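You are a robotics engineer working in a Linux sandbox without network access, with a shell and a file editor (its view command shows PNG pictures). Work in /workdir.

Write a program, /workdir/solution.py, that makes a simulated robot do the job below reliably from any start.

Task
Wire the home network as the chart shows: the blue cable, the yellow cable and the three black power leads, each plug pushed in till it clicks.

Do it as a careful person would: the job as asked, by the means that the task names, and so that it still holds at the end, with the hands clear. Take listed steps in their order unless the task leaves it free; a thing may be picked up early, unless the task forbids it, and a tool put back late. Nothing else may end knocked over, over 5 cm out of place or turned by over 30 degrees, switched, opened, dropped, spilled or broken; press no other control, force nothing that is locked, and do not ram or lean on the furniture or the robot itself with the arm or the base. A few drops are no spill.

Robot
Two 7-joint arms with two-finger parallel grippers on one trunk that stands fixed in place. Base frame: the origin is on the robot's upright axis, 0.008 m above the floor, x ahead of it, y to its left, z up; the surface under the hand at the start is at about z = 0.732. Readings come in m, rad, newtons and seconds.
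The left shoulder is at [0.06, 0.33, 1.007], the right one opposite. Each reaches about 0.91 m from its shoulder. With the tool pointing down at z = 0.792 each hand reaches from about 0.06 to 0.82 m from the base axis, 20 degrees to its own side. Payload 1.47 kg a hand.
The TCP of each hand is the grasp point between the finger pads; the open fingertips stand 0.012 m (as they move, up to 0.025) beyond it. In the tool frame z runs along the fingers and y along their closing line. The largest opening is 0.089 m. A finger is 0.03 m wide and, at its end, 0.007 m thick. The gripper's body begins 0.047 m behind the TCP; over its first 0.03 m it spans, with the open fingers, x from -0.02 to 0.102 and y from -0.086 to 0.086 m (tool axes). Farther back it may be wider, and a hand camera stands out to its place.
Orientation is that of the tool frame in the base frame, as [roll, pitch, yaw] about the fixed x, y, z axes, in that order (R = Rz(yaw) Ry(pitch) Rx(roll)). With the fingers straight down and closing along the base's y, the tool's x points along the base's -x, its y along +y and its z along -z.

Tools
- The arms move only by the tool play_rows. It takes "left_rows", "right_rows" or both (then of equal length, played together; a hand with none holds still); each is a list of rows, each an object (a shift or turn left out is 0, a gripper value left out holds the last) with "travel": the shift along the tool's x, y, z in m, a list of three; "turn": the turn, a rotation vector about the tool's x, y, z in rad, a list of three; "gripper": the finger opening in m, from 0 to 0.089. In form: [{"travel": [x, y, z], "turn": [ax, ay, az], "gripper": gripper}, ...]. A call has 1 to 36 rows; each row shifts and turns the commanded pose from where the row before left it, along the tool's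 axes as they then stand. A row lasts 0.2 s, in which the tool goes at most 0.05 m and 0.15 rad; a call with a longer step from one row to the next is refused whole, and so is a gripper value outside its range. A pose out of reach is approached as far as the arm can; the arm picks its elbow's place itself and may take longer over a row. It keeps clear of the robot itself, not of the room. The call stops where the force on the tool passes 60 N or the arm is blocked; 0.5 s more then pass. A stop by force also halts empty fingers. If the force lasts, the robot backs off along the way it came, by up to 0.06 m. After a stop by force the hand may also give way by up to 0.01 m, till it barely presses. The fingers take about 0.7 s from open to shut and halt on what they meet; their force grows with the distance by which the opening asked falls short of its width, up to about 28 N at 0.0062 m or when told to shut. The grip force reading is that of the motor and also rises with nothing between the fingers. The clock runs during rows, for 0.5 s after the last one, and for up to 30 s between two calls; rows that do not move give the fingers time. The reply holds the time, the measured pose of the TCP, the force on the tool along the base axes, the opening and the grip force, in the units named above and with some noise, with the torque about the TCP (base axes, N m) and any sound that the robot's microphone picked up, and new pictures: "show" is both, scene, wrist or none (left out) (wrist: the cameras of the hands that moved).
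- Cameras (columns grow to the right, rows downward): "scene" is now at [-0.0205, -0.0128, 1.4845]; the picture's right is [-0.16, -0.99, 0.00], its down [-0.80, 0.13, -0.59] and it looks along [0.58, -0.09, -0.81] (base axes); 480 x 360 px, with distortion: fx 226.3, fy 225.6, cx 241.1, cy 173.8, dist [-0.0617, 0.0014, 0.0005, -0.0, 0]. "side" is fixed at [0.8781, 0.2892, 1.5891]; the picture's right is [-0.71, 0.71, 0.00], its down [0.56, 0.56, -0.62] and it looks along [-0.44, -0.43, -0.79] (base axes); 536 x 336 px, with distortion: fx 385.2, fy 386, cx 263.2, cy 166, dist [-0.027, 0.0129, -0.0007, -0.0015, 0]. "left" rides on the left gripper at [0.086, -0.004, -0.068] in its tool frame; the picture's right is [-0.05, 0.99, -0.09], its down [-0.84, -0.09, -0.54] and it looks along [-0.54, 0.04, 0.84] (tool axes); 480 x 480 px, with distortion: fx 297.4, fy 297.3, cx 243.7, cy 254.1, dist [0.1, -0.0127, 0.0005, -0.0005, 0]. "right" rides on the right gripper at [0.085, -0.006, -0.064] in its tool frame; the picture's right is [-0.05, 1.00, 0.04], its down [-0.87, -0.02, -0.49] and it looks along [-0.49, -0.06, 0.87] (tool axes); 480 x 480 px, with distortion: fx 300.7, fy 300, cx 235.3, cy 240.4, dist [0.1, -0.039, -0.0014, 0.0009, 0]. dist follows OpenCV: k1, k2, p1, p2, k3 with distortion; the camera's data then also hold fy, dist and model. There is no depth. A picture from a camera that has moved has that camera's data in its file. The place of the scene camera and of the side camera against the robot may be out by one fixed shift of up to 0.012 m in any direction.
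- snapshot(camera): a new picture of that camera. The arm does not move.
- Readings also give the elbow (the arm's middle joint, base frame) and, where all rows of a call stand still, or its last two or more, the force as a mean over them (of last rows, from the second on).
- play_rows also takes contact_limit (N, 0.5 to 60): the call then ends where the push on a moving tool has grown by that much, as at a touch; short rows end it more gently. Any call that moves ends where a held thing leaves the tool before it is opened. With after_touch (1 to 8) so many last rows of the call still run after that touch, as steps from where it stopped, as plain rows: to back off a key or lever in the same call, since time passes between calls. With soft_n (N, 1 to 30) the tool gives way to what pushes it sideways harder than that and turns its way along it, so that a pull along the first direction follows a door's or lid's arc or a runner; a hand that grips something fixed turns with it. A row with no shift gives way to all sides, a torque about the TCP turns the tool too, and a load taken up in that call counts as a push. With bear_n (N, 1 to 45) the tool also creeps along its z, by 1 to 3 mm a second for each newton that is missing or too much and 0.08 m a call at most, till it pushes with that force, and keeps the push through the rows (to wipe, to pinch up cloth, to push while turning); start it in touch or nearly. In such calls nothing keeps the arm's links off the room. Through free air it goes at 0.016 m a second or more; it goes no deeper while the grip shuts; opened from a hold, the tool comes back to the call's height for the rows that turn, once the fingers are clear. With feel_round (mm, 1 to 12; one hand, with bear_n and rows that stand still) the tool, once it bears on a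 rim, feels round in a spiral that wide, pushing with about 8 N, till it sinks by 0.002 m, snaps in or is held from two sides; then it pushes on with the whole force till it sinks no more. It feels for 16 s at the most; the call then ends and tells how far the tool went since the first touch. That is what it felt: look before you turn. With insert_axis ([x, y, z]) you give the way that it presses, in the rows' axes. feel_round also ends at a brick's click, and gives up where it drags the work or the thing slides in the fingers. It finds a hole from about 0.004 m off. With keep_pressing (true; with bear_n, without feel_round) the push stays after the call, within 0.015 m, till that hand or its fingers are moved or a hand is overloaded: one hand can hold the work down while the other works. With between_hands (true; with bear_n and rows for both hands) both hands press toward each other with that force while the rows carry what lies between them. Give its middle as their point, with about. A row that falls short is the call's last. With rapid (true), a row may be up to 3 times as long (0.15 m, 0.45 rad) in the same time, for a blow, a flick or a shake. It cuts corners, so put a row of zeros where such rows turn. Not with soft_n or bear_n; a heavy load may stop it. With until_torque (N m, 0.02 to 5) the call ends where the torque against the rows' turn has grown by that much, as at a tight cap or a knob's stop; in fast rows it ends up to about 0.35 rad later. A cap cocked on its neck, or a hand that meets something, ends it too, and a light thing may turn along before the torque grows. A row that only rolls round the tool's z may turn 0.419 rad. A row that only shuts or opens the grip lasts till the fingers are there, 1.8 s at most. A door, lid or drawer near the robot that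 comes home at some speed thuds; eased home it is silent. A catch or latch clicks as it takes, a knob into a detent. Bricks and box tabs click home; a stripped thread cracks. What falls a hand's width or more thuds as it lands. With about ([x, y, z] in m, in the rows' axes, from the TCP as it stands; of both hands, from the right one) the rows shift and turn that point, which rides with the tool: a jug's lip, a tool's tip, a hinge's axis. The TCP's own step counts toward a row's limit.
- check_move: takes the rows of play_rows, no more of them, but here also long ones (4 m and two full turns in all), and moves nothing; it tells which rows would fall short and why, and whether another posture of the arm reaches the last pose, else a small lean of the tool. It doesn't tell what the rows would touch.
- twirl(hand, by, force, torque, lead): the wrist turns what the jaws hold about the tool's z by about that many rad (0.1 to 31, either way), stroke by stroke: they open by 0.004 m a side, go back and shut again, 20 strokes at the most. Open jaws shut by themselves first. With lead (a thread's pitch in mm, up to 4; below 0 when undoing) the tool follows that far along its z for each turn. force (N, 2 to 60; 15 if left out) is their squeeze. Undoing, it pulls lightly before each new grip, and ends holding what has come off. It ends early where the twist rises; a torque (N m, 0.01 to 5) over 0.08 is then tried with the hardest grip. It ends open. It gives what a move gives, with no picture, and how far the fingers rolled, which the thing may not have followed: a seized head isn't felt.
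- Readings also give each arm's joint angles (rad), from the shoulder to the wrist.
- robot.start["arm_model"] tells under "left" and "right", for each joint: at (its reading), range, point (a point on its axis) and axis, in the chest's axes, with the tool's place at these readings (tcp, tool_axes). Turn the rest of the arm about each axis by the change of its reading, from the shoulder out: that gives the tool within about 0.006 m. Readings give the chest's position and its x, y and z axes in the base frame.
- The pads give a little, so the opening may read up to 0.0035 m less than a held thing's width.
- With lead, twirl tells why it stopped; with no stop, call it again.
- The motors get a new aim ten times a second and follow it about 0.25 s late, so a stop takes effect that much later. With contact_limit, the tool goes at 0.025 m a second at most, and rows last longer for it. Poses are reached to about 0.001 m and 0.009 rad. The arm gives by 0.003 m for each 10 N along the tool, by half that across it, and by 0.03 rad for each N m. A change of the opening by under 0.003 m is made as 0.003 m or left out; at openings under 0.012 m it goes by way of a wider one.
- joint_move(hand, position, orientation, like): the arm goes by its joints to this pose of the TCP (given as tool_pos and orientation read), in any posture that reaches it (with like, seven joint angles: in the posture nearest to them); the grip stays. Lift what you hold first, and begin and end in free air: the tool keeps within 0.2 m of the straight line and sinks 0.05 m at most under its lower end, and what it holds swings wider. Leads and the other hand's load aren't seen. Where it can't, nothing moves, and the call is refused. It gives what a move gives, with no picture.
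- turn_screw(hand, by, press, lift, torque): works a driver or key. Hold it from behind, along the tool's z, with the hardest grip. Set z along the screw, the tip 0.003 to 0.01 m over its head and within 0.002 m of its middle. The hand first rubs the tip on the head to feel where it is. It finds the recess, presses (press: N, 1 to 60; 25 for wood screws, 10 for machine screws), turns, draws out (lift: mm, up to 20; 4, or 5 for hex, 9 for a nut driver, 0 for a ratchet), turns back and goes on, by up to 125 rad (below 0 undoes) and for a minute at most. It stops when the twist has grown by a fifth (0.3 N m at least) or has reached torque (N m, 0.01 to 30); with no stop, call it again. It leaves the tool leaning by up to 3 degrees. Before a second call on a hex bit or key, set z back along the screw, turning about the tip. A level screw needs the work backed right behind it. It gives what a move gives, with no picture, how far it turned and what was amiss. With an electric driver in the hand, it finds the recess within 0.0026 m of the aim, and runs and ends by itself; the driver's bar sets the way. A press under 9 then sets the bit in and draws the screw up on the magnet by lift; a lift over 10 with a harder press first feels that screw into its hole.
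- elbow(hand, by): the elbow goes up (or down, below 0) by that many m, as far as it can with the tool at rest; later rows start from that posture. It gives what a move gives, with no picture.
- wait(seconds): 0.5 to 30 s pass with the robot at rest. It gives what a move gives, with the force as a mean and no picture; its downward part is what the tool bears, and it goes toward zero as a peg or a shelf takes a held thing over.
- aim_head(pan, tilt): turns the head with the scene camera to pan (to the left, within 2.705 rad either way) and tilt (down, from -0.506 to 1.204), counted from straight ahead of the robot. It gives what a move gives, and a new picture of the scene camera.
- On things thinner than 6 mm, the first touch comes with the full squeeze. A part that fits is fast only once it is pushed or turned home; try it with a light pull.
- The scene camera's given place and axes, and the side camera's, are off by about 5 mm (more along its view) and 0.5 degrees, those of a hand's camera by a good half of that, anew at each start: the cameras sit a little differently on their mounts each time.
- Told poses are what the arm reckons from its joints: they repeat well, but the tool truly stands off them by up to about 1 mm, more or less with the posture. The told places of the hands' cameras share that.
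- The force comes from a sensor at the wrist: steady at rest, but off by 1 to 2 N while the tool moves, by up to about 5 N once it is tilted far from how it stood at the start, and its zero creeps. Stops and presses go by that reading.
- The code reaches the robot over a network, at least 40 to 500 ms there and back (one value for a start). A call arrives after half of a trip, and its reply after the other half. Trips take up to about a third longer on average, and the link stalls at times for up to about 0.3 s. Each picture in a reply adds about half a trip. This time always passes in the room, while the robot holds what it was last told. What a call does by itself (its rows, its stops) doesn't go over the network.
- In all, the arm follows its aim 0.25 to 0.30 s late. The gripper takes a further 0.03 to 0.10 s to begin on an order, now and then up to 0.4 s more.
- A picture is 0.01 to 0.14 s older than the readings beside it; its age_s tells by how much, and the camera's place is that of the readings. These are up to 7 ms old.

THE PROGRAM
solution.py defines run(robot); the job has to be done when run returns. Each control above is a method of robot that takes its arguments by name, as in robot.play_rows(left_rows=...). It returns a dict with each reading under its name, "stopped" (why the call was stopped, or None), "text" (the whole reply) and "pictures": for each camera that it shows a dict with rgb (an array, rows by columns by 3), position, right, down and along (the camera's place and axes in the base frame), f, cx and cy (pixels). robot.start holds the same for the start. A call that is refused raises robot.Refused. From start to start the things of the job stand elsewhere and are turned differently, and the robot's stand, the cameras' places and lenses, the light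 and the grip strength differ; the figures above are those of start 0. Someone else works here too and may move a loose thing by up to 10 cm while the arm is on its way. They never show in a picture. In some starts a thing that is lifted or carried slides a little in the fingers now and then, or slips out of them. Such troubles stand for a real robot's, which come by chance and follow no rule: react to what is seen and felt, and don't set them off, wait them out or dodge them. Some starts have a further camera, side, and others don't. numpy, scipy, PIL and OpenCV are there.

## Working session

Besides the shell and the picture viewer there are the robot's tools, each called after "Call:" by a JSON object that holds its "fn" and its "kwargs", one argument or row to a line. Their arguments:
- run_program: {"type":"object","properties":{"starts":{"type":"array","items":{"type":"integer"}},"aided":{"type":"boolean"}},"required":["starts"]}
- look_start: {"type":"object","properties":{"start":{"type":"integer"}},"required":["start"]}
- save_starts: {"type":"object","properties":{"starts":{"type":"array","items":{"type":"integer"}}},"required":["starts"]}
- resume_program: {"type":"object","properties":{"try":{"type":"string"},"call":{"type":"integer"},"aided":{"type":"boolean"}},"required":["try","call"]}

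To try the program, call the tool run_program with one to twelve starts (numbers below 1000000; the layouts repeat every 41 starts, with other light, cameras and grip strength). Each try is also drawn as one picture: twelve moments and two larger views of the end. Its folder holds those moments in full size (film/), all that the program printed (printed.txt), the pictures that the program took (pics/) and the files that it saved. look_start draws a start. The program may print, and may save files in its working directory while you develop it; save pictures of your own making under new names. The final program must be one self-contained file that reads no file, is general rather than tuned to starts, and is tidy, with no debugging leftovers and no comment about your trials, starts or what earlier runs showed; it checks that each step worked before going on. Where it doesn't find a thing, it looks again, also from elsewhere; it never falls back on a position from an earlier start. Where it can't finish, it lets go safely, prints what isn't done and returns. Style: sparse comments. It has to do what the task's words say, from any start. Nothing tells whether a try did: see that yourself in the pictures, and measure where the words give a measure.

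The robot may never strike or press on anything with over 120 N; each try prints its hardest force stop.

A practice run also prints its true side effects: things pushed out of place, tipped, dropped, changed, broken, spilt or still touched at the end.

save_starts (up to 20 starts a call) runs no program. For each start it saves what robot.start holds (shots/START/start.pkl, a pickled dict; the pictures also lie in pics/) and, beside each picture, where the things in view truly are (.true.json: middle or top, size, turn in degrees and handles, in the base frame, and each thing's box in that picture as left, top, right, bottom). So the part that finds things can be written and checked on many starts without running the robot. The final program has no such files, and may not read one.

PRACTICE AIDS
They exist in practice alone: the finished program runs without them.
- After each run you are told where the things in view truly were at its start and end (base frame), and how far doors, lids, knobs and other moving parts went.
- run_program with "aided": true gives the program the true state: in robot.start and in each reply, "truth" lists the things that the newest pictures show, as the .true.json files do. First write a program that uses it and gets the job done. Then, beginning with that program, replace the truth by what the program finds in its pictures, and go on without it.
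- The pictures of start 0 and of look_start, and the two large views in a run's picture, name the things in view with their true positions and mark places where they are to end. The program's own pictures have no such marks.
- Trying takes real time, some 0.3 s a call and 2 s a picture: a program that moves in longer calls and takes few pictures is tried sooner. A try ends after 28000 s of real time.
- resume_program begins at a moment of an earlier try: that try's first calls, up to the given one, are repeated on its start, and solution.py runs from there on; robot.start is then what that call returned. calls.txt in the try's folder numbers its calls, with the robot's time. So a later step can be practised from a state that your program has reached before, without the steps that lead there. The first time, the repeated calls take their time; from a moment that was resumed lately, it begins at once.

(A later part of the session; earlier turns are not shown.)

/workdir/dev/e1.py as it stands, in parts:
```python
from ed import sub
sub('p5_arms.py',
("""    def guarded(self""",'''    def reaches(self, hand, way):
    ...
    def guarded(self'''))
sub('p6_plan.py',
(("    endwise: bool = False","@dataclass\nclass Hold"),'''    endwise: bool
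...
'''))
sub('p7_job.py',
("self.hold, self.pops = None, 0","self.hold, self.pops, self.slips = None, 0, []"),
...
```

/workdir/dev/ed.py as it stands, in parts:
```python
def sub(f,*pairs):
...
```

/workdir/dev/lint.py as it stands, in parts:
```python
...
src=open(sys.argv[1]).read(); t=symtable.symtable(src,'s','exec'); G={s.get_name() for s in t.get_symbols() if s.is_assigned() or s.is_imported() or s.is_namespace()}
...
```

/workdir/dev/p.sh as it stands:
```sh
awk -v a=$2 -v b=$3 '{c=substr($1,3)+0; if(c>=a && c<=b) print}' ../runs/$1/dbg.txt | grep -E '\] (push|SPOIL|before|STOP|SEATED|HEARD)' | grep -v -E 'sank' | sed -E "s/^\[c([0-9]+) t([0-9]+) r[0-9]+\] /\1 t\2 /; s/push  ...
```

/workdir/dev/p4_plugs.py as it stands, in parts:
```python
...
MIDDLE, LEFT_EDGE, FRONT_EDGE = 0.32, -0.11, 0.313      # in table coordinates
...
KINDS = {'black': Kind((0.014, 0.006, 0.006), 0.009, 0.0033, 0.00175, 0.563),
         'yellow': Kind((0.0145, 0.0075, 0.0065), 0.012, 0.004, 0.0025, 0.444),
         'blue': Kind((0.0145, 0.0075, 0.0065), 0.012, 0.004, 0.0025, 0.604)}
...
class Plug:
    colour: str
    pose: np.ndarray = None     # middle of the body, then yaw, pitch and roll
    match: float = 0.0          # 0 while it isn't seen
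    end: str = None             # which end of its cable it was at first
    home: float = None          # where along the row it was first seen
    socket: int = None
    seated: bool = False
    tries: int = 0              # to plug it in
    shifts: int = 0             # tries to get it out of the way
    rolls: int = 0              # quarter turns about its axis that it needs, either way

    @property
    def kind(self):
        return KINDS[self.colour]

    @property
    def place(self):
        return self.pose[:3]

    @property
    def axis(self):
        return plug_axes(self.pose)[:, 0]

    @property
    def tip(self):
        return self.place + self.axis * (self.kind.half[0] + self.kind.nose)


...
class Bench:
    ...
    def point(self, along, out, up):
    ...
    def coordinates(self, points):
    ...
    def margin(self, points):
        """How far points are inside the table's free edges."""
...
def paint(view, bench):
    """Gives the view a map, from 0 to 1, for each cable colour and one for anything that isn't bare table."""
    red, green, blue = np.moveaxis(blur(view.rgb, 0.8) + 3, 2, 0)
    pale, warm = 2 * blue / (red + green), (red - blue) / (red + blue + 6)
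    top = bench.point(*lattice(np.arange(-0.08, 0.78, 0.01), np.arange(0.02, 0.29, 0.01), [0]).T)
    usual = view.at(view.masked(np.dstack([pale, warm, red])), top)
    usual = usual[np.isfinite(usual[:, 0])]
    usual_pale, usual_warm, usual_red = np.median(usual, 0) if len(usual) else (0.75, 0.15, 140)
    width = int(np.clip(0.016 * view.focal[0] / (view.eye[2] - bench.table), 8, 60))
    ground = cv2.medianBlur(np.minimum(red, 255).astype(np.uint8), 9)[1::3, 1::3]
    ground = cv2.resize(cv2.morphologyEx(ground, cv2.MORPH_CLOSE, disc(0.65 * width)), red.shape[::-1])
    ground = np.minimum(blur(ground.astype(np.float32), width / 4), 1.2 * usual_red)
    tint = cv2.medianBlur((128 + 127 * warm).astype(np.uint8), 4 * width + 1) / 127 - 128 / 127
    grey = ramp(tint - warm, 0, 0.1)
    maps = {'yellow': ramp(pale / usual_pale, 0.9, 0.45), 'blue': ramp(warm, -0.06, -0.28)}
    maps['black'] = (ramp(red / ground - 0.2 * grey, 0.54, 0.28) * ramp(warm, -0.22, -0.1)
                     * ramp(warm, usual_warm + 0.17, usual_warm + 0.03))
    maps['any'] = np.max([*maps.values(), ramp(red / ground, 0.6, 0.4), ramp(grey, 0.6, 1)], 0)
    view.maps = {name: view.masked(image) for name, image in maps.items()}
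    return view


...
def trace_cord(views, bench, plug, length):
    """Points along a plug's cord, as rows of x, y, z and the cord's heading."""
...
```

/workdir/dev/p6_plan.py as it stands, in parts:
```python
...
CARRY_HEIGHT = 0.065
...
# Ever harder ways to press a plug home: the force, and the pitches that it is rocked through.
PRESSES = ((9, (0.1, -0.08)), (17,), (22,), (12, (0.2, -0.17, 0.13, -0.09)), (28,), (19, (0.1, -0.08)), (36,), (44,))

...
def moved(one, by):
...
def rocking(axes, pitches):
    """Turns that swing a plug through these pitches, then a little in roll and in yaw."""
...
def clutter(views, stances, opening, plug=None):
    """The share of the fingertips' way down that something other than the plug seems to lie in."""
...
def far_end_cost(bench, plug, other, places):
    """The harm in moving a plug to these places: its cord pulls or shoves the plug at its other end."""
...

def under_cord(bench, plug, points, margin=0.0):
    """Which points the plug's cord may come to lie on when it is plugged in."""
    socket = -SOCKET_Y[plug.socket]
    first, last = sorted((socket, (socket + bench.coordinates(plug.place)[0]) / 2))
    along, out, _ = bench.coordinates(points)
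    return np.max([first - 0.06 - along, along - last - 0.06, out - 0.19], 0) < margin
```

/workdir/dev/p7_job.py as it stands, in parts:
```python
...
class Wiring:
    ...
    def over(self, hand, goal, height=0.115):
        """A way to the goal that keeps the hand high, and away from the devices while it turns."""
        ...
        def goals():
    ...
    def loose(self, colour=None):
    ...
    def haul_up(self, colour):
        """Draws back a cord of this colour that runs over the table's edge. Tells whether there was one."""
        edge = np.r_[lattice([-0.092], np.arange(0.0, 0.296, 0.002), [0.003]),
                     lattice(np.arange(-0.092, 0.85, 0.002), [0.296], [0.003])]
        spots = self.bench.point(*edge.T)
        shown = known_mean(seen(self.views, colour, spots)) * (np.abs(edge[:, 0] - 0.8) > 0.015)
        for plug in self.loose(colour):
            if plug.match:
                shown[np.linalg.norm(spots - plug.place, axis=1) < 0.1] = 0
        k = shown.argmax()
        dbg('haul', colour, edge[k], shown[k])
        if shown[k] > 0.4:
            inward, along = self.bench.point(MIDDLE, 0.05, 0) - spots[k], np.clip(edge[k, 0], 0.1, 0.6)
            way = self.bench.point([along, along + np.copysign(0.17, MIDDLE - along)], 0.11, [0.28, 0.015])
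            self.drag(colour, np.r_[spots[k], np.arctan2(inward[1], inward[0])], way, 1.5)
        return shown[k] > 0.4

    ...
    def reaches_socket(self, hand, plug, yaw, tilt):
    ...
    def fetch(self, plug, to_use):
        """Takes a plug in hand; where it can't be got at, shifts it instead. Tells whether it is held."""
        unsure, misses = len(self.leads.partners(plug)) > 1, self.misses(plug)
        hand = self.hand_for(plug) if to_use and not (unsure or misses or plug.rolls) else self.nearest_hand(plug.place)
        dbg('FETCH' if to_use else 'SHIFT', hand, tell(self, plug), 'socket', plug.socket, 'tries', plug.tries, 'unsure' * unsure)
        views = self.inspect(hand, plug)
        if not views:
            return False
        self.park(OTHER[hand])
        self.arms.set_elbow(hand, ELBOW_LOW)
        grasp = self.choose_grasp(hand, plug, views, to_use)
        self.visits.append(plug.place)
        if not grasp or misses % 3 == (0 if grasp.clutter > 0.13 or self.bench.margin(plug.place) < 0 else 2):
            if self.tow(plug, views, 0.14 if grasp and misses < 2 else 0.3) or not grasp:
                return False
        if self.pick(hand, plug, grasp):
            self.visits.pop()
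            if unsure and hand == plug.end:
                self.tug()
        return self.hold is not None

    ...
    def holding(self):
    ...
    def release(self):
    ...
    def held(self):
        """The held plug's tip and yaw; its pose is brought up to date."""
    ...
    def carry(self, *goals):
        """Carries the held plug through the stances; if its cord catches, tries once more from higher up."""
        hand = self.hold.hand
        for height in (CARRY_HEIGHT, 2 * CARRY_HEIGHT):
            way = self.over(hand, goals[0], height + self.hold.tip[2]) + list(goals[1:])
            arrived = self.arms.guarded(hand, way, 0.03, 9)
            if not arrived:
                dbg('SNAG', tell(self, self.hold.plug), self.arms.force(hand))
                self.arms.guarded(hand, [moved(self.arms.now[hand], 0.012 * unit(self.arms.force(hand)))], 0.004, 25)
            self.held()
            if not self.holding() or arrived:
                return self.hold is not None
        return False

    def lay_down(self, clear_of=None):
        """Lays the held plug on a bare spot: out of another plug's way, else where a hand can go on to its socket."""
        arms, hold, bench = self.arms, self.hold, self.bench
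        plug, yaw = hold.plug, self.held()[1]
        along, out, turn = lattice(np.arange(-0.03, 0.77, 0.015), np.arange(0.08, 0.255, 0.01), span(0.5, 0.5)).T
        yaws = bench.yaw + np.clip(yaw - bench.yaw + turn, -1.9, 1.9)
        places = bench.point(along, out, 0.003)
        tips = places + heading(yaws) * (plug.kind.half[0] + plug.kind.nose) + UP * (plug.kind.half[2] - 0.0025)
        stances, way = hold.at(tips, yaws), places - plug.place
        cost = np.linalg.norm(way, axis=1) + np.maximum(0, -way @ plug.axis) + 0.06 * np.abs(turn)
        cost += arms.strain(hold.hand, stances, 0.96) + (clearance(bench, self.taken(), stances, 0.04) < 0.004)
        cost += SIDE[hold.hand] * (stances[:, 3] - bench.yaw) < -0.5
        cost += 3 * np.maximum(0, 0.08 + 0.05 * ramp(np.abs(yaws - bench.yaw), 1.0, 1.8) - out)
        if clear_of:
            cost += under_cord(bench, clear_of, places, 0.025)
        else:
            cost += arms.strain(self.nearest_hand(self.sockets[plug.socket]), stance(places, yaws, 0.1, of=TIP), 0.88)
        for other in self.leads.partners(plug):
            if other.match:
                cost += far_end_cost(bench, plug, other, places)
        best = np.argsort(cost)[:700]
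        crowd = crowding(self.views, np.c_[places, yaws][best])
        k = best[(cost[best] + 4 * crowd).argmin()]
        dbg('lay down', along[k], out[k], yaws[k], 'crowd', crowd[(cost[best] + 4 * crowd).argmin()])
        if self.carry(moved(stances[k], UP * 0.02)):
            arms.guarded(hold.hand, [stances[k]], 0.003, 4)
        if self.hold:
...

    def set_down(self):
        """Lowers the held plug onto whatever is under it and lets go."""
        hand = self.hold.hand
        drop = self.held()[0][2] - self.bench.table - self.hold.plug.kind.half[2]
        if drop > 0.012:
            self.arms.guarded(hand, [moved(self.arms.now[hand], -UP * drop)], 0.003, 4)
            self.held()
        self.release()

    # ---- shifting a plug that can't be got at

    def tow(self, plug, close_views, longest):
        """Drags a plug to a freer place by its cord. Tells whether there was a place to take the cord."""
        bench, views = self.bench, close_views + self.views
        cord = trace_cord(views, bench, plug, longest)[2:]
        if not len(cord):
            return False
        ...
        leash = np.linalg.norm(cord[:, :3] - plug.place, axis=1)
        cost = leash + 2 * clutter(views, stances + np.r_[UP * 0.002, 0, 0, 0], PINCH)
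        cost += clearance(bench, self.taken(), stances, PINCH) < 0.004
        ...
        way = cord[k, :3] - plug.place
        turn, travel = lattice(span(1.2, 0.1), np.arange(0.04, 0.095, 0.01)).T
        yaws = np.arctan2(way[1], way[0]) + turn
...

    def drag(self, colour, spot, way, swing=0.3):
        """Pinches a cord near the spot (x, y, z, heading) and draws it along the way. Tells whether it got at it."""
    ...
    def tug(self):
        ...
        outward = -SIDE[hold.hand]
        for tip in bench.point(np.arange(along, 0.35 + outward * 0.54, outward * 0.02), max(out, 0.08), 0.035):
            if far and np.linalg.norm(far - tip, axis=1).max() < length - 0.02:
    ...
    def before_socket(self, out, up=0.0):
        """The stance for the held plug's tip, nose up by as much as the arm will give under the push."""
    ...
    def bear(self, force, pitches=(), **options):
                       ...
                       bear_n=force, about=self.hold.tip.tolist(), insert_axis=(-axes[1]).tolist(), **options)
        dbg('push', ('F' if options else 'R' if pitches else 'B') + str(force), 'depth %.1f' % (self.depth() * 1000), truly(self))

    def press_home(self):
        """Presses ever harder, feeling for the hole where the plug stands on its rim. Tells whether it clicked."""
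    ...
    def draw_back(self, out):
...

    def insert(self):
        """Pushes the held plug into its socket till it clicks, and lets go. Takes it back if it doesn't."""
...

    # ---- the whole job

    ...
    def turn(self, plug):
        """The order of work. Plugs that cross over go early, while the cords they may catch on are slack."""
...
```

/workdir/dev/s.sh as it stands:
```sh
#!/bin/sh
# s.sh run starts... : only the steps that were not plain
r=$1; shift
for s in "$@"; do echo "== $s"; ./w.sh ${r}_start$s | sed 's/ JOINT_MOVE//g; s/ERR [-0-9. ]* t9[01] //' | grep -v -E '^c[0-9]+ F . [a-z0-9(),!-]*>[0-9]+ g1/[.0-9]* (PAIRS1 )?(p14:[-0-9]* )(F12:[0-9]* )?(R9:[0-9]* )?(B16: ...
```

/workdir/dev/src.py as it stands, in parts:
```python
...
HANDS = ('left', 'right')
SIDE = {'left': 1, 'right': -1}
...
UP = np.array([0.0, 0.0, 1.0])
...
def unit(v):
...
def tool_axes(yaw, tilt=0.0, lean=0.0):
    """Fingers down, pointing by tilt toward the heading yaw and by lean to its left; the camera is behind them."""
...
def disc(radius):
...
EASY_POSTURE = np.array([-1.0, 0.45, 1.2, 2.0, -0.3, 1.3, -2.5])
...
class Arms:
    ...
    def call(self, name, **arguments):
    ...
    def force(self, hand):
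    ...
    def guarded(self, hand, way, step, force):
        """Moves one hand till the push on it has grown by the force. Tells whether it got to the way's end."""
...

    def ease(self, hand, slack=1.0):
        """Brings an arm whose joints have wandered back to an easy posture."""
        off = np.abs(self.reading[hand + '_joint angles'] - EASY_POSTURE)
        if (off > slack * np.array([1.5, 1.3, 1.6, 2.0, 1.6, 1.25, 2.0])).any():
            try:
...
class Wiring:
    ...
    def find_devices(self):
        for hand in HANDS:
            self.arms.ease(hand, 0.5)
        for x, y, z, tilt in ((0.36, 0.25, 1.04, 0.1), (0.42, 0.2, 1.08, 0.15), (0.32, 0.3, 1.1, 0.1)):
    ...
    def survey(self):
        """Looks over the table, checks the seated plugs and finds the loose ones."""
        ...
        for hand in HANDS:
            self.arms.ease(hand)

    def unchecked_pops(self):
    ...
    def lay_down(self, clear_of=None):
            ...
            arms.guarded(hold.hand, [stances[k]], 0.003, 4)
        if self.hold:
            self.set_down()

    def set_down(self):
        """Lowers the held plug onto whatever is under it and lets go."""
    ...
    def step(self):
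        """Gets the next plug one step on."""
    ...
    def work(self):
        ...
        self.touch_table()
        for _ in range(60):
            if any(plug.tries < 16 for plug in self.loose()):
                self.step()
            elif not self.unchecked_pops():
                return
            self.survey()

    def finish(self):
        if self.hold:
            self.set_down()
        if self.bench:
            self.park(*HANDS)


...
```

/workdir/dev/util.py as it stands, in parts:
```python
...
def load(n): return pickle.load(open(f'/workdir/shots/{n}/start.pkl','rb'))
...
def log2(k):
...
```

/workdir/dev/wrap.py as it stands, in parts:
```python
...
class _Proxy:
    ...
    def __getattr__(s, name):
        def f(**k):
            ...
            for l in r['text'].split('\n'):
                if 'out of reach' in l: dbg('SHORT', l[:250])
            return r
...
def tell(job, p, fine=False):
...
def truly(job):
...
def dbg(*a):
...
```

```bash
cd /workdir/dev; for s in 110 118 127 116 117; do sh p.sh 021_start$s 0 999 | tail -5 | cut -c1-120; echo; done; python3 x24.py 021; grep -h -E '\] elbow' ../runs/021_start*/dbg.txt | awk '{n++; if($7>0.02||$7<-0.02)m++} END{print n,m}'; grep -h SHORT ../runs/021_start*/dbg.txt | sed -E 's/.*SHORT (left|right) : row [0-9, ]*//; s/row [0-9]+: //; s/; short by.*//' | sort | uniq -c | sort -rn
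```

```text
141 t418 F12 tip [0.3 -2.7 0.1] rot [0 -1 0] F [0 0 -1] w 11.9 true [0 19 0] 0 0 slip -8
142 t426 R9 tip [0.1 -3.4 0.3] rot [-1 -1 0] F [-1 9 3] w 11.9 true [0 19 0] 0 0 slip -7
143 t428 B17 tip [0.1 -3.4 0.2] rot [-1 -2 0] F [-1 17 8] w 11.9 true [0 19 0] -1 0 slip -7
144 t430 B22 tip [0.1 -5.6 -0] rot [-1 -2 0] F [-1 21 8] w 11.9 true [0 17 1] -1 0 slip -7
145 t432 HEARD snap

180 t454 14 tip [0.1 -5.2 -0.5] rot [0 0 0] F [1 0 0] w 15.2 true [0 19 -1] 3 0 slip -9
181 t461 R9 tip [0.1 -6.6 -0.4] rot [0 -1 0] F [-1 10 2] w 14.8 true [0 18 -1] 1 0 slip -9
182 t463 B17 tip [0.3 -7 -0.5] rot [0 -1 0] F [-2 17 4] w 14.8 true [0 17 0] 1 0 slip -10
183 t465 B22 tip [0.2 -7.5 -0.8] rot [0 -1 0] F [-4 22 6] w 14.8 true [0 17 0] 1 0 slip -9
184 t466 HEARD snap

335 t846 14 tip [-0.1 -0.6 -0] rot [0 0 0] F [-1 1 0] w 15.2 true [0 23 1] 1 0 slip -9
338 t856 F12 tip [-0.3 -5.6 0.2] rot [0 0 0] F [0 1 -1] w 15.2 true [0 19 1] 1 0 slip -8
339 t863 R9 tip [-0.4 -5.9 0.1] rot [0 0 0] F [-4 8 3] w 15.2 true [0 18 1] 0 0 slip -9
340 t865 B17 tip [-0.3 -6 0] rot [0 -1 0] F [-7 16 5] w 15.2 true [0 18 1] 0 0 slip -9
341 t866 B22 tip [-0.2 -6.5 -0.2] rot [0 -1 1] F [-9 22 7] w 15.2 true [0 18 1] 0 0 slip -8

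369 t1000 14 tip [0.3 -3.5 -1.6] rot [0 0 0] F [1 0 -3] w 15.4 true [0 21 -3] 7 0 slip -9
372 t1013 F12 tip [0.1 -5.7 -1.4] rot [0 -1 0] F [1 0 -1] w 14.7 true [0 19 -2] 6 0 slip -9
373 t1020 R9 tip [0.3 -6.9 -0.6] rot [-1 -1 0] F [-3 9 6] w 15.4 true [0 18 -1] 3 0 slip -8
374 t1022 B17 tip [0.2 -7.1 -0.6] rot [-1 -2 0] F [-5 16 8] w 15.4 true [0 18 -1] 3 0 slip -8
375 t1024 B22 tip [0.3 -7.1 -0.8] rot [-1 -2 0] F [-7 22 10] w 15.4 true [0 18 -1] 2 0 slip -8

129 t326 14 tip [1.8 -4 0.6] rot [0 0 0] F [1 -1 1] w 12.5 true [2 20 1] 1 0 slip -6
130 t333 R9 tip [1.3 -5.4 0.3] rot [0 0 0] F [0 8 4] w 12.5 true [2 19 1] 1 0 slip -5
131 t335 B17 tip [1.4 -5.4 0.2] rot [0 -1 0] F [-2 16 9] w 12.5 true [2 19 1] 1 0 slip -5
132 t337 B22 tip [1.5 -6.9 0.4] rot [0 -1 0] F [-2 20 11] w 12.5 true [2 17 1] 0 0 slip -6
133 t338 HEARD snap

91 28
      1 [c97 t213 r242] SHORT right hand out of reach, approached as far as the arm can: row 1
      1 [c84 t187 r229] SHORT right hand out of reach, approached as far as the arm can: row 1
      1 [c77 t183 r199] SHORT right hand out of reach, approached as far as the arm can: row 1
      1 [c57 t134 r140] SHORT right hand out of reach, approached as far as the arm can: row 1
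      1 [c525 t1299 r1627] SHORT right hand out of reach, approached as far as the arm can: row 1
      1 [c512 t1276 r1607] SHORT right hand out of reach, approached as far as the arm can: row 25 (joint 7 at its end (1 is at the shoulder)
      1 [c510 t1269 r1602] SHORT right hand out of reach, approached as far as the arm can: row 2 (the arm is stretched
      1 [c507 t1260 r1595] SHORT right hand out of reach, approached as far as the arm can: row 1
      1 [c469 t1170 r1499] SHORT left hand out of reach, approached as far as the arm can: row 1
      1 [c370 t898 r1246] SHORT left hand out of reach, approached as far as the arm can: row 1 (joint 7 at its end (1 is at the shoulder)
      1 [c353 t849 r1175] SHORT left hand out of reach, approached as far as the arm can: row 1
      1 [c333 t867 r1463] SHORT right hand out of reach, approached as far as the arm can: row 1, 2, 3, 4, 5, 6 (joint 1, 3, 7 at its end (1 is at the shoulder)
      1 [c330 t852 r1449] SHORT right hand out of reach, approached as far as the arm can: row 1, 2, 3, 4, 5, 6 (joint 1, 3, 7 at its end (1 is at the shoulder)
      1 [c33 t82 r72] SHORT left hand out of reach, approached as far as the arm can: row 1
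      1 [c327 t837 r1435] SHORT right hand out of reach, approached as far as the arm can: row 1, 2, 3, 4, 5, 6 (joint 1, 3, 7 at its end (1 is at the shoulder)
      1 [c323 t820 r1418] SHORT right hand out of reach, approached as far as the arm can: row 2 (joint 1, 3, 7 at its end (1 is at the shoulder)
      1 [c323 t811 r1195] SHORT right hand out of reach, approached as far as the arm can: row 5 (joint 7 at its end (1 is at the shoulder)
      1 [c32 t76 r74] SHORT right hand out of reach, approached as far as the arm can: row 1
      1 [c32 t74 r66] SHORT right hand out of reach, approached as far as the arm can: row 1
      1 [c316 t798 r1379] SHORT right hand out of reach, approached as far as the arm can: row 1
      1 [c302 t769 r1341] SHORT right hand out of reach, approached as far as the arm can: row 9 (the arm would meet the robot's body
      1 [c300 t759 r1269] SHORT right hand out of reach, approached as far as the arm can: row 3 (the arm would meet the robot's body
      1 [c30 t74 r62] SHORT right hand out of reach, approached as far as the arm can: row 10 (joint 7 at its end (1 is at the shoulder)
      1 [c299 t756 r1254] SHORT right hand out of reach, approached as far as the arm can: row 1 (the arm would meet the robot's body
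      1 [c298 t755 r1253] SHORT right hand out of reach, approached as far as the arm can: row 1
      1 [c297 t754 r1252] SHORT right hand out of reach, approached as far as the arm can: row 9 (the arm would meet the robot's body
      1 [c297 t715 r937] SHORT right hand out of reach, approached as far as the arm can: row 1
      1 [c277 t660 r869] SHORT right hand out of reach, approached as far as the arm can: row 1
      1 [c275 t659 r867] SHORT right hand out of reach, approached as far as the arm can: row 1 (joint 7 at its end (1 is at the shoulder)
      1 [c274 t658 r867] SHORT right hand out of reach, approached as far as the arm can: row 3 (joint 7 at its end (1 is at the shoulder)
      1 [c267 t636 r895] SHORT left hand out of reach, approached as far as the arm can: row 1 (joint 7 at its end (1 is at the shoulder)
      1 [c259 t622 r884] SHORT left hand out of reach, approached as far as the arm can: row 4 (joint 3, 7 at its end (1 is at the shoulder)
      1 [c255 t616 r879] SHORT left hand out of reach, approached as far as the arm can: row 18 (joint 3, 7 at its end (1 is at the shoulder)
      1 [c246 t587 r834] SHORT left hand out of reach, approached as far as the arm can: row 1
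      1 [c222 t533 r771] SHORT left hand out of reach, approached as far as the arm can: row 1 (joint 7 at its end (1 is at the shoulder)
      1 [c217 t538 r772] SHORT left hand out of reach, approached as far as the arm can: row 1
      1 [c207 t506 r738] SHORT right hand out of reach, approached as far as the arm can: row 5 (joint 7 at its end (1 is at the shoulder)
      1 [c194 t485 r716] SHORT left hand out of reach, approached as far as the arm can: row 1
      1 [c188 t458 r666] SHORT left hand out of reach, approached as far as the arm can: row 1
      1 [c184 t452 r661] SHORT right hand out of reach, approached as far as the arm can: row 5 (joint 7 at its end (1 is at the shoulder)
      1 [c181 t433 r652] SHORT left hand out of reach, approached as far as the arm can: row 1 (joint 7 at its end (1 is at the shoulder)
      1 [c18 t48 r48] SHORT right hand out of reach, approached as far as the arm can: row 5 (joint 7 at its end (1 is at the shoulder)
      1 [c177 t455 r636] SHORT right hand out of reach, approached as far as the arm can: row 1
      1 [c165 t398 r572] SHORT left hand out of reach, approached as far as the arm can: row 1
      1 [c165 t395 r606] SHORT left hand out of reach, approached as far as the arm can: row 1
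      1 [c161 t392 r566] SHORT right hand out of reach, approached as far as the arm can: row 10 (joint 7 at its end (1 is at the shoulder)
      1 [c159 t363 r496] SHORT right hand out of reach, approached as far as the arm can: row 1
      1 [c154 t387 r615] SHORT left hand out of reach, approached as far as the arm can: row 1
      1 [c150 t364 r503] SHORT right hand out of reach, approached as far as the arm can: row 1
      1 [c144 t333 r475] SHORT right hand out of reach, approached as far as the arm can: row 1
      1 [c137 t343 r557] SHORT left hand out of reach, approached as far as the arm can: row 5 (joint 7 at its end (1 is at the shoulder)
      1 [c121 t295 r390] SHORT right hand out of reach, approached as far as the arm can: row 1 (the arm is stretched
      1 [c12 t34 r31] SHORT right hand out of reach, approached as far as the arm can: row 1 (joint 7 at its end (1 is at the shoulder)
      1 [c119 t293 r389] SHORT right hand out of reach, approached as far as the arm can: row 26 (the arm is stretched
      1 [c118 t287 r384] SHORT right hand out of reach, approached as far as the arm can: row 1
      1 [c117 t264 r336] SHORT left hand out of reach, approached as far as the arm can: row 1
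      1 [c10 t30 r27] SHORT right hand out of reach, approached as far as the arm can: row 7 (joint 7 at its end (1 is at the shoulder)Traceback (most recent call last):
  File "/workdir/dev/x24.py", line 7, in <module>
    C[l[0]+':'+[x for x in e[0].split('/') if x!='guarded'][-1]+':'+re.search(r'\(row \d+: (.*?)(;| \()',l).group(1).replace('the arm would meet the robot\'s ','').replace(' at its end','').replace('joint ','j').replace(', ','')]+=1
                                                                    ^^^^^^^^^^^^^^^^^^^^^^^^^^^^^^^^^^^^^^^^^^^^^
AttributeError: 'NoneType' object has no attribute 'group'
```

```bash
cd /workdir/dev; cat ed.py; cat > /tmp/e.py <<'E'
from ed import sub
sub('p4_plugs.py',
("""    maps['any'] = np.max(""",
"""    for colour, other in itertools.permutations(('yellow', 'blue')):    # a cord lying on a plug doesn't cut it in two
        on_top = cv2.dilate(np.maximum(maps[other], maps['black']), disc(0.1 * width + 1))
        whole = cv2.morphologyEx(maps[colour], cv2.MORPH_CLOSE, disc(0.35 * width))
        maps[colour] = np.maximum(maps[colour], np.minimum(on_top, whole))
    maps['any'] = np.max("""),
("""    rolls: int = 0              # quarter turns about its axis that it needs, either way
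""",
"""    rolls: int = 0              # quarter turns about its axis that it needs, either way
    caught: bool = False        # its cord hooks another on the way to the socket
"""))
sub('p6_plan.py',
("""PRESSES = ((9, (0.1, -0.08)), (17,), (22,), (12, (0.2, -0.17, 0.13, -0.09)), (28,), (19, (0.1, -0.08)), (36,), (44,))""",
"""PRESSES = ((9, (0.1, -0.08)), (17,), (22,), (26,), (12, (0.2, -0.17, 0.1)), (24,), (31,), (19, (0.1, -0.08)), (38,), (45,))"""),
("""def under_cord(""",
'''def covers(places, far, point):
    """Which of the cords that run from the places toward the far plug pass over the point."""
    way = unit(far - places)
    nearest = places + way * np.clip(((point - places) * way).sum(1, keepdims=True), 0, 0.2)
    return np.linalg.norm((nearest - point)[:, :2], axis=1) < 0.022


def under_cord('''))
sub('p7_job.py',
(("""            inward, along = self.bench.point(MIDDLE""","""            self.drag(colour, np.r_[spots[k]"""),
"""            inward, along = self.bench.point(MIDDLE, 0.05, 0) - spots[k], np.clip(edge[k, 0], 0.1, 0.61)
            hanging, arc = KINDS[colour].length - 0.33, np.array([0, 0.8, 1.5])
            way = self.bench.point(along + np.copysign(hanging, MIDDLE - along) * np.sin(arc),
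                                   0.29 - 0.85 * hanging + 0.02 * arc, hanging * np.cos(arc))
"""),
("""                cost += far_end_cost(bench, plug, other, places)
""",
"""                cost += far_end_cost(bench, plug, other, places)
                cost += sum(0.12 * covers(places, other.place, third.place)
                            for third in self.loose() if third.match and third is not plug)
"""),
("""        if not grasp or misses % 3 == (0 if grasp.clutter > 0.13 or self.bench.margin(plug.place) < 0 else 2):
            if self.tow(plug, views, 0.14 if grasp and misses < 2 else 0.3) or not grasp:
                return False
""",
"""        awkward = not grasp or grasp.clutter > 0.13 or self.bench.margin(plug.place) < 0
        if not grasp or plug.caught or misses % 3 == (0 if awkward else 2):
            if self.tow(plug, views, 0.14 if grasp and misses < 2 else 0.3) or not grasp:
                return False
"""),
(("""    def set_down(self):""","""    # ---- shifting a plug"""),
'''    def set_down(self):
        """Lowers the held plug onto whatever is under it, clear of the devices, and lets go."""
        arms, hold = self.arms, self.hold
        _, out, up = self.bench.coordinates(self.held()[0])
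        if up > 0.018:
            clear = moved(arms.now[hold.hand], self.bench.out * max(0, 0.04 - out))
            arms.guarded(hold.hand, [clear], 0.004, 25)
            arms.guarded(hold.hand, [moved(clear, UP * (hold.plug.kind.half[2] - up))], 0.003, 6)
            self.held()
        self.release()

'''),
(('''        """Drags a plug to a freer place by its cord.''',"""        if not len(cord):"""),
'''        """Drags a plug to a freer place by its cord, a caught one out from under the cords that cross it.

        Tells whether there was a place to take the cord.
        """
        bench, views = self.bench, close_views + self.views
        further = plug.caught * min(0.25, abs((plug.place - self.sockets[plug.socket]) @ bench.along))
        plug.caught = False
        cord = trace_cord(views, bench, plug, longest + further / 2)[2:]
'''),
("""        cost = leash + 2 * clutter(views""","""        cost = np.abs(leash - 0.8 * further) + 2 * clutter(views"""),
("""np.arange(0.04, 0.095, 0.01)).T""","""np.arange(0.04, 0.095, 0.01) + 0.4 * further).T"""),
(("""        hand = self.hold.hand
        axes = self.bench.axes @ tool_axes(*self.arms.now[hand][3:])""","""        dbg('push', ('F' if"""),
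"""        arms, hand = self.arms, self.hold.hand
        axes = self.bench.axes @ tool_axes(*arms.now[hand][3:])
        give = self.bench.axes @ arms.force(hand) * [0.0001, 0, 0.0002] @ axes
        turns = rocking(axes, np.maximum(pitches, -0.1 - arms.now[hand][4])) if pitches else np.zeros((4, 3))
        rows = [{'travel': (give / 6).tolist()} if 'feel_round' not in options else {}] * 6
        arms.call('play_rows', **{hand + '_rows': rows + [{'turn': turn.tolist()} for turn in turns]},
                  bear_n=force, about=self.hold.tip.tolist(), insert_axis=(-axes[1]).tolist(), **options)
"""),
(("""    def insert(self):""","""    # ---- the whole job"""),
'''    def bring_to_socket(self):
        """If the cord catches, goes back to where the plug lay and round the outside of the other cords' loops."""
        hold, bench, at = self.hold, self.bench, self.before_socket
        lifted = moved(hold.grasp.stance, UP * 0.02)
        outside = moved(lifted, bench.out * max(0, 0.245 - bench.coordinates(lifted[:3])[1]))
        across = bench.along * ((at(0) - lifted)[:3] @ bench.along)
        way = at(0.08, 0.02), at(0.012, 0.018), at(0.008)
        arrived = self.carry(*way) or self.carry(lifted, moved(outside, across / 5), moved(outside, across)) and self.carry(*way)
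        hold.plug.caught = not arrived and self.holding()
        return arrived

    def insert(self):
        """Pushes the held plug into its socket till it clicks, and lets go. Takes it back if it doesn't."""
        hold = self.hold
        if not hold.firm or not self.reaches_socket(hold.hand, hold.plug, *self.before_socket(0)[3:5])[0]:
            return
        if self.bring_to_socket():
            self.arms.guarded(hold.hand, [self.before_socket(0.004)], 0.003, 10)
            dbg('before', tell(self, hold.plug, True), truly(self))
            hold.plug.seated = self.press_home()
            if hold.plug.seated:
                dbg('SEATED', hold.plug.socket)
                self.release()
                return
            self.draw_back(0.03)
        self.carry(moved(hold.grasp.stance, UP * 0.04))

'''),
(("""        hand = self.hold.hand
        for height in (CARRY_HEIGHT""","""    def lay_down("""),
'''        for height in (CARRY_HEIGHT, 2 * CARRY_HEIGHT):
            if self.holding():
                arms, hand = self.arms, self.hold.hand
                way = self.over(hand, goals[0], height + self.hold.tip[2]) + list(goals[1:])
                arrived = arms.guarded(hand, way, 0.03, 9)
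                if not arrived:
                    dbg('SNAG', tell(self, self.hold.plug), self.arms.force(hand))
                    arms.guarded(hand, [moved(arms.now[hand], 0.012 * unit(arms.force(hand)))], 0.004, 25)
                self.held()
                if arrived:
                    return self.holding()
        return False

'''),
("""outward * 0.02), max(out, 0.08), 0.035):""","""outward * 0.02), np.clip(out, 0.08, 0.16), 0.035):"""),
)
E
PYTHONPATH=. python3 /tmp/e.py; grep -h "joint.*7 at its end" ../runs/021_start*/dbg.txt | sed -E 's/hand out of reach, approached as far as the arm can//; s/\(1 is at the shoulder\)//' | cut -c1-150 | grep -v 'c3[23][0-9] t8'
```

```text
def sub(f,*pairs):
    s=open(f).read()
    for a,b in pairs:
        if isinstance(a,tuple):
            assert s.count(a[0])==1,(f,a,s.count(a[0])); i=s.index(a[0]); j=s.index(a[1],i+1); s=s[:i]+b+s[j:]
        else:
            assert s.count(a)==1,(f,a,s.count(a)); s=s.replace(a,b)
    open(f,'w').write(s)
[c181 t433 r652] SHORT left : row 1 (row 1: joint 7 at its end ; short by 0.041 m and 0.052 rad)
[c222 t533 r771] SHORT left : row 1 (row 1: joint 7 at its end ; short by 0.032 m and 0.035 rad)
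[c255 t616 r879] SHORT left : row 18 (row 18: joint 3, 7 at its end ; short by 0.0 m and 0.0 rad)
[c259 t622 r884] SHORT left : row 4 (row 4: joint 3, 7 at its end ; short by 0.038 m and 0.087 rad)
[c267 t636 r895] SHORT left : row 1 (row 1: joint 7 at its end ; short by 0.043 m and 0.017 rad)
[c370 t898 r1246] SHORT left : row 1 (row 1: joint 7 at its end ; short by 0.042 m and 0.017 rad)
[c137 t343 r557] SHORT left : row 5 (row 5: joint 7 at its end ; short by 0.043 m and 0.017 rad)
[c274 t658 r867] SHORT right : row 3 (row 3: joint 7 at its end ; short by 0.009 m and 0.017 rad)
[c275 t659 r867] SHORT right : row 1 (row 1: joint 7 at its end ; short by 0.008 m and 0.017 rad)
[c512 t1276 r1607] SHORT right : row 25 (row 25: joint 7 at its end ; short by 0.013 m and 0.105 rad)
[c10 t30 r27] SHORT right : row 7 (row 7: joint 7 at its end ; short by 0.028 m and 0.035 rad)
[c12 t34 r31] SHORT right : row 1 (row 1: joint 7 at its end ; short by 0.028 m and 0.052 rad)
[c18 t48 r48] SHORT right : row 5 (row 5: joint 7 at its end ; short by 0.021 m and 0.0 rad)
[c30 t74 r62] SHORT right : row 10 (row 10: joint 7 at its end ; short by 0.021 m and 0.0 rad)
[c161 t392 r566] SHORT right : row 10 (row 10: joint 7 at its end ; short by 0.021 m and 0.0 rad)
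[c184 t452 r661] SHORT right : row 5 (row 5: joint 7 at its end ; short by 0.021 m and 0.0 rad)
[c207 t506 r738] SHORT right : row 5 (row 5: joint 7 at its end ; short by 0.021 m and 0.0 rad)
```

```bash
cd /workdir/dev; grep -l "joint.*7 at its end" ../runs/021_start*/dbg.txt; cat x23.py; python3 x23.py 021_start106 left 172 184;  python3 x23.py 021_start106 left 243 268; python3 -c "
from util import *
s=load(0); print(s['arm_model']['left']['range'])"
```

```text
../runs/021_start106/dbg.txt
../runs/021_start117/dbg.txt
../runs/021_start120/dbg.txt
../runs/021_start121/dbg.txt
../runs/021_start127/dbg.txt
# x23.py RUN hand c0 c1 step: joints
import sys; from util import *; from src import *
d='/workdir/runs/'+sys.argv[1]; L=log2(d); h=sys.argv[2]
np.set_printoptions(precision=2,suppress=True,floatmode='fixed'); last=None
if len(sys.argv)>5: m=L[0][2]['arm_model'][h]; print({k:np.array(m[k]).tolist() for k in m})
for c in range(int(sys.argv[3]),int(sys.argv[4])+1):
    r=L[c][2]; p,R=tool_pose(r,h); q=np.array(r[h+'_joint angles'])
    if last is None or np.abs(q-last).max()>0.15:
        y,l,t=Rotation.from_matrix(R@FINGERS_DOWN).as_euler('ZXY'); last=q
        print(c,L[c][0][-22:],p,'%.1f %.1f'%(y,-t),q,np.array(r[h+'_elbow']))
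172 _step/lay_down/guarded [0.53 0.17 0.78] 1.2 0.1 [ 0.23  0.38  0.14  2.14 -0.29  0.64 -1.34] [0.21 0.29 1.26]
175 lease/withdraw/guarded [0.52 0.16 0.86] 1.2 0.1 [ 0.21  0.22  0.18  2.10 -0.21  0.84 -1.40] [0.17 0.30 1.28]
176 survey/look [0.45 0.26 0.94] -0.1 -0.2 [ 0.40 -0.09 -0.21  2.21 -0.01  1.18 -3.06] [0.09 0.33 1.30]
177 survey/look [0.43 0.06 0.94] -0.1 -0.2 [ 0.59  0.09  0.01  2.00  0.07  1.19 -2.68] [0.13 0.28 1.29]
178 survey/look [0.50 0.05 0.94] -0.1 0.1 [ 0.57  0.17  0.00  1.94 -0.03  0.99 -2.66] [0.14 0.27 1.29]
179 survey/look [0.52 0.25 0.93] -0.1 0.1 [ 0.34 -0.00 -0.16  2.16 -0.01  0.93 -3.06] [0.11 0.32 1.30]
182 k_closely/look/guarded [0.47 0.26 0.87] -0.1 -0.1 [ 1.61 -0.03 -1.45  2.33 -0.03  0.87 -3.06] [0.11 0.33 1.30]
184 pect/look_closely/look [0.46 0.12 0.87] -0.1 -0.1 [ 1.58  0.21 -1.13  2.22  0.26  0.90 -2.96] [0.11 0.25 1.29]
243 pect/look_closely/look [0.43 0.27 0.87] -0.1 -0.0 [-1.81  0.36  1.99  2.48 -0.41  0.90 -2.76] [0.09 0.42 1.29]
244 pect/look_closely/look [0.41 0.13 0.87] -0.1 -0.1 [-1.50  0.10  2.01  2.38 -0.10  0.86 -2.66] [0.11 0.34 1.30]
245 pect/look_closely/look [0.51 0.19 0.86] -0.1 -0.2 [-2.56 -0.29  2.83  1.98  0.13  1.10 -3.06] [0.18 0.27 1.27]
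247 fetch/pick/reach_round [0.41 0.19 0.81] 1.3 0.0 [-2.18  0.01  2.57  2.55 -0.08  0.61 -1.40] [0.11 0.31 1.30]
249 ck/reach_round/guarded [0.42 0.19 0.77] 1.3 0.0 [-2.16 -0.14  2.57  2.57  0.08  0.47 -1.51] [0.13 0.28 1.29]
252 insert/carry/guarded [0.59 0.18 0.80] -0.1 0.2 [-2.55 -0.40  2.84  2.14  0.18  0.39 -3.08] [0.20 0.25 1.26]
255 insert/press_home/bear [0.61 0.18 0.81] -0.1 0.2 [-2.75 -0.43  3.02  2.06  0.14  0.41 -3.07] [0.22 0.27 1.25]
259 survey/look [0.51 0.23 0.91] -0.1 0.0 [-2.75 -0.04  2.96  2.17  0.05  0.92 -3.07] [0.12 0.31 1.30]
260 survey/look/guarded [0.45 0.26 0.94] -0.1 -0.1 [-2.70  0.10  2.89  2.21 -0.01  1.17 -3.05] [0.08 0.33 1.30]
264 survey/look [0.43 0.06 0.94] -0.1 -0.2 [-2.15 -0.11  2.74  1.99  0.12  1.20 -2.71] [0.12 0.28 1.29]
265 survey/look [0.50 0.05 0.93] -0.1 0.1 [-2.13 -0.19  2.68  1.94  0.08  0.99 -2.73] [0.13 0.26 1.29]
266 survey/look [0.52 0.25 0.93] -0.1 0.1 [-2.22 -0.00  2.40  2.15 -0.01  0.94 -3.06] [0.11 0.32 1.30]
[[-3.05433, 3.05433], [-2.02458, 2.05949], [-3.05433, 3.05433], [-0.05236, 3.15905], [-3.05433, 3.05433], [-1.65806, 3.10669], [-3.05433, 3.05433]]
```

```bash
cd /workdir/dev; cat > x29.py <<'E'
import sys; from util import *; from src import *
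np.set_printoptions(precision=1,suppress=True,floatmode='fixed',linewidth=200)
for d in sorted(glob.glob('/workdir/runs/%s_*'%sys.argv[1])):
    L=log2(d)
    for h in HANDS:
        o=''
        for c in range(len(L)-2):
            if L[c][0].endswith('survey/look') and 'survey/look' not in L[c+1][0]:
                q=np.array(L[c][2][h+'_joint angles']); e=L[c][2][h+'_elbow']
                want=(np.abs(q-EASY_POSTURE)>np.array([1.5, 1.3, 1.6, 2.0, 1.6, 1.25, 2.0])).any()
                did=any(L[i][1]=='joint_move' and L[i][3]['hand']==h for i in (c+1,c+2))
                o+=' %d/%d%s'%(round(-q[6]*10),round((e[1]*SIDE[h]-.33)*100),'J' if did else '!' if want else '')
        print(d[-3:],h[0],o)
E
python3 x29.py 021
```

```text
106 l  24/18 25/16 26/13 28/7 27/10 27/11 27/10 31/-1 26/13 31/-1 31/-1 31/-1 27/9 27/10 27/10 27/10
106 r  27/21 27/21 31/23J 31/23 27/20 26/23 31/7J 25/26 26/25 31/23 31/24 26/21 29/14 31/7J 27/18 27/19
109 l  24/28 25/26 25/25 28/14 28/14 28/16 27/18 31/6J 25/26 25/24 26/22 26/20
109 r  26/15 31/1 28/8 26/15 26/14 26/15 26/14 26/15 31/1 25/19 26/16 25/18
110 l  24/23 25/20 31/2J 25/19 27/13
110 r  26/19 30/21 27/18 27/19 27/18
112 l  23/20 30/0 28/5J 23/20 30/-1 27/7 30/-1 27/7 28/4 29/0 30/-3 28/4J 23/19 24/18 25/14 26/12 30/-1
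112 r  26/25 26/24 29/15 29/15 26/25 26/25 26/25 26/25 26/25 26/24 26/25 29/15 29/15 29/15 26/25 26/25 26/25
113 l  25/25 29/10 27/19 27/19 28/13 29/11 28/15 26/19 31/6J 31/5J 25/26 25/24 26/22 26/20
113 r  26/16 26/15 26/17 26/16 26/16 26/17 26/16 26/16 26/16 26/16 31/2 25/21 26/18 25/19
115 l  24/26 25/24 25/22 29/11 28/14J 26/19 31/5J 26/18 31/5J 24/26 25/24 26/22 26/19 25/25
115 r  26/15 25/22 26/18 26/16 26/16 26/16 26/16 26/16 26/15 31/3 25/19 29/7 26/18 26/15
116 l  21/25 22/23 22/21 22/22 22/22 22/23 23/19 23/17 24/16 30/-4 30/-4 26/8J 22/22 23/20 23/18 24/17
116 r  26/26 29/17J 29/17 26/26 26/27 26/26 26/27 29/17 29/17J 26/27 26/27 29/17 29/17 29/17 29/17 29/17
117 l  24/27 27/18 31/6J 25/26 27/18
117 r  27/11 27/11 27/12 26/14 27/12
118 l  24/19 24/17 25/14 26/10 27/7 28/5 29/2
118 r  26/25 26/25 29/15 26/25 26/25 26/25 26/25
120 l  24/23 25/20 31/2J 25/18 29/7 26/17 27/14 27/12 27/14 27/13 31/2J 31/2J 24/22 25/19 26/16
120 r  27/19 26/20 27/19 27/19 27/18 27/19 27/19 27/19 26/20 26/22 26/20 27/19 25/24 29/12 27/16
121 l  24/17 25/14 29/2 26/9 26/9 30/-1 29/0 26/9 29/0 29/0 29/0 26/9 26/9 25/12 26/10 26/9 26/9 26/9 26/10 28/5 26/9 25/14 30/-1 30/-2 26/9 29/0 29/0 26/9 26/10 26/10
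121 r  26/25 28/20 26/25 31/26 31/27 31/26 31/27 31/27 31/27 31/27 31/26 28/19 26/25 26/25 26/26 30/14 31/26 31/26 31/27 31/26 31/26 31/27 31/27 31/27 31/27 31/26 31/27 31/27 31/27J 31/27
127 l  21/20 23/15 23/14 24/14 24/13 24/12 24/12 26/7 25/8 23/16 31/-6 27/5J 22/18 23/15
127 r  26/29 26/29 27/26 28/23 28/25 29/22 30/18J 26/30 26/30 26/29 29/20 29/20 29/20 29/20
```

```bash
cd /workdir/dev; cat > /tmp/e.py <<'E'
from ed import sub
sub('p5_arms.py',
("def ease(self, hand, slack=1.0):","def ease(self, hand):"),
("""        if (off > slack * np.array([1.5, 1.3, 1.6, 2.0, 1.6, 1.25, 2.0])).any():""",
"""        if (off > [0.75, 0.65, 0.8, 1.0, 0.8, 0.65, 0.45]).any():"""))
sub('p7_job.py',
("self.arms.ease(hand, 0.5)","self.arms.ease(hand)"),
(("""        for _ in range(60):""","""    def finish(self):"""),
"""        for _ in range(60):
            if all(plug.tries >= 16 for plug in self.loose()):
                if not self.unchecked_pops():
                    return
            else:
                try:
                    self.step()
                except self.arms.robot.Refused as reason:
                    print('A move was refused:', reason)
                    self.set_down()
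            self.survey()

"""),
("""        if self.hold:
            self.set_down()
        if self.bench:""","""        self.set_down()
        if self.bench:"""),
("""        if self.hold:
            self.set_down()

    def set_down""","""        self.set_down()

    def set_down"""),
('''        """Lowers the held plug onto whatever is under it, clear of the devices, and lets go."""
''','''        """Lowers a held plug onto whatever is under it, clear of the devices, and lets go."""
        if not self.hold:
            return
'''))
E
PYTHONPATH=. python3 /tmp/e.py; sh build.sh; python3 lint.py src.py | grep -v -E 'unused|dbg|tell|truly'; sed -i 's/(B16:\[0-9\]\* )?(B21:\[0-9\]\* )?/(B17:[0-9]* )?(B22:[0-9]* )?/' s.sh; sed -i "s/if 'out of reach' in l: dbg/if 'out of reach' in l and name != 'elbow': dbg/" wrap.py; sh build.sh; python3 -c "
import src,numpy as np
print([6+len(src.rocking(np.eye(3),p[1])) for p in src.PRESSES if len(p)>1])"
```

```text
long [554, 612, 822, 1114, 1476, 1548]
[33, 36, 33]
```

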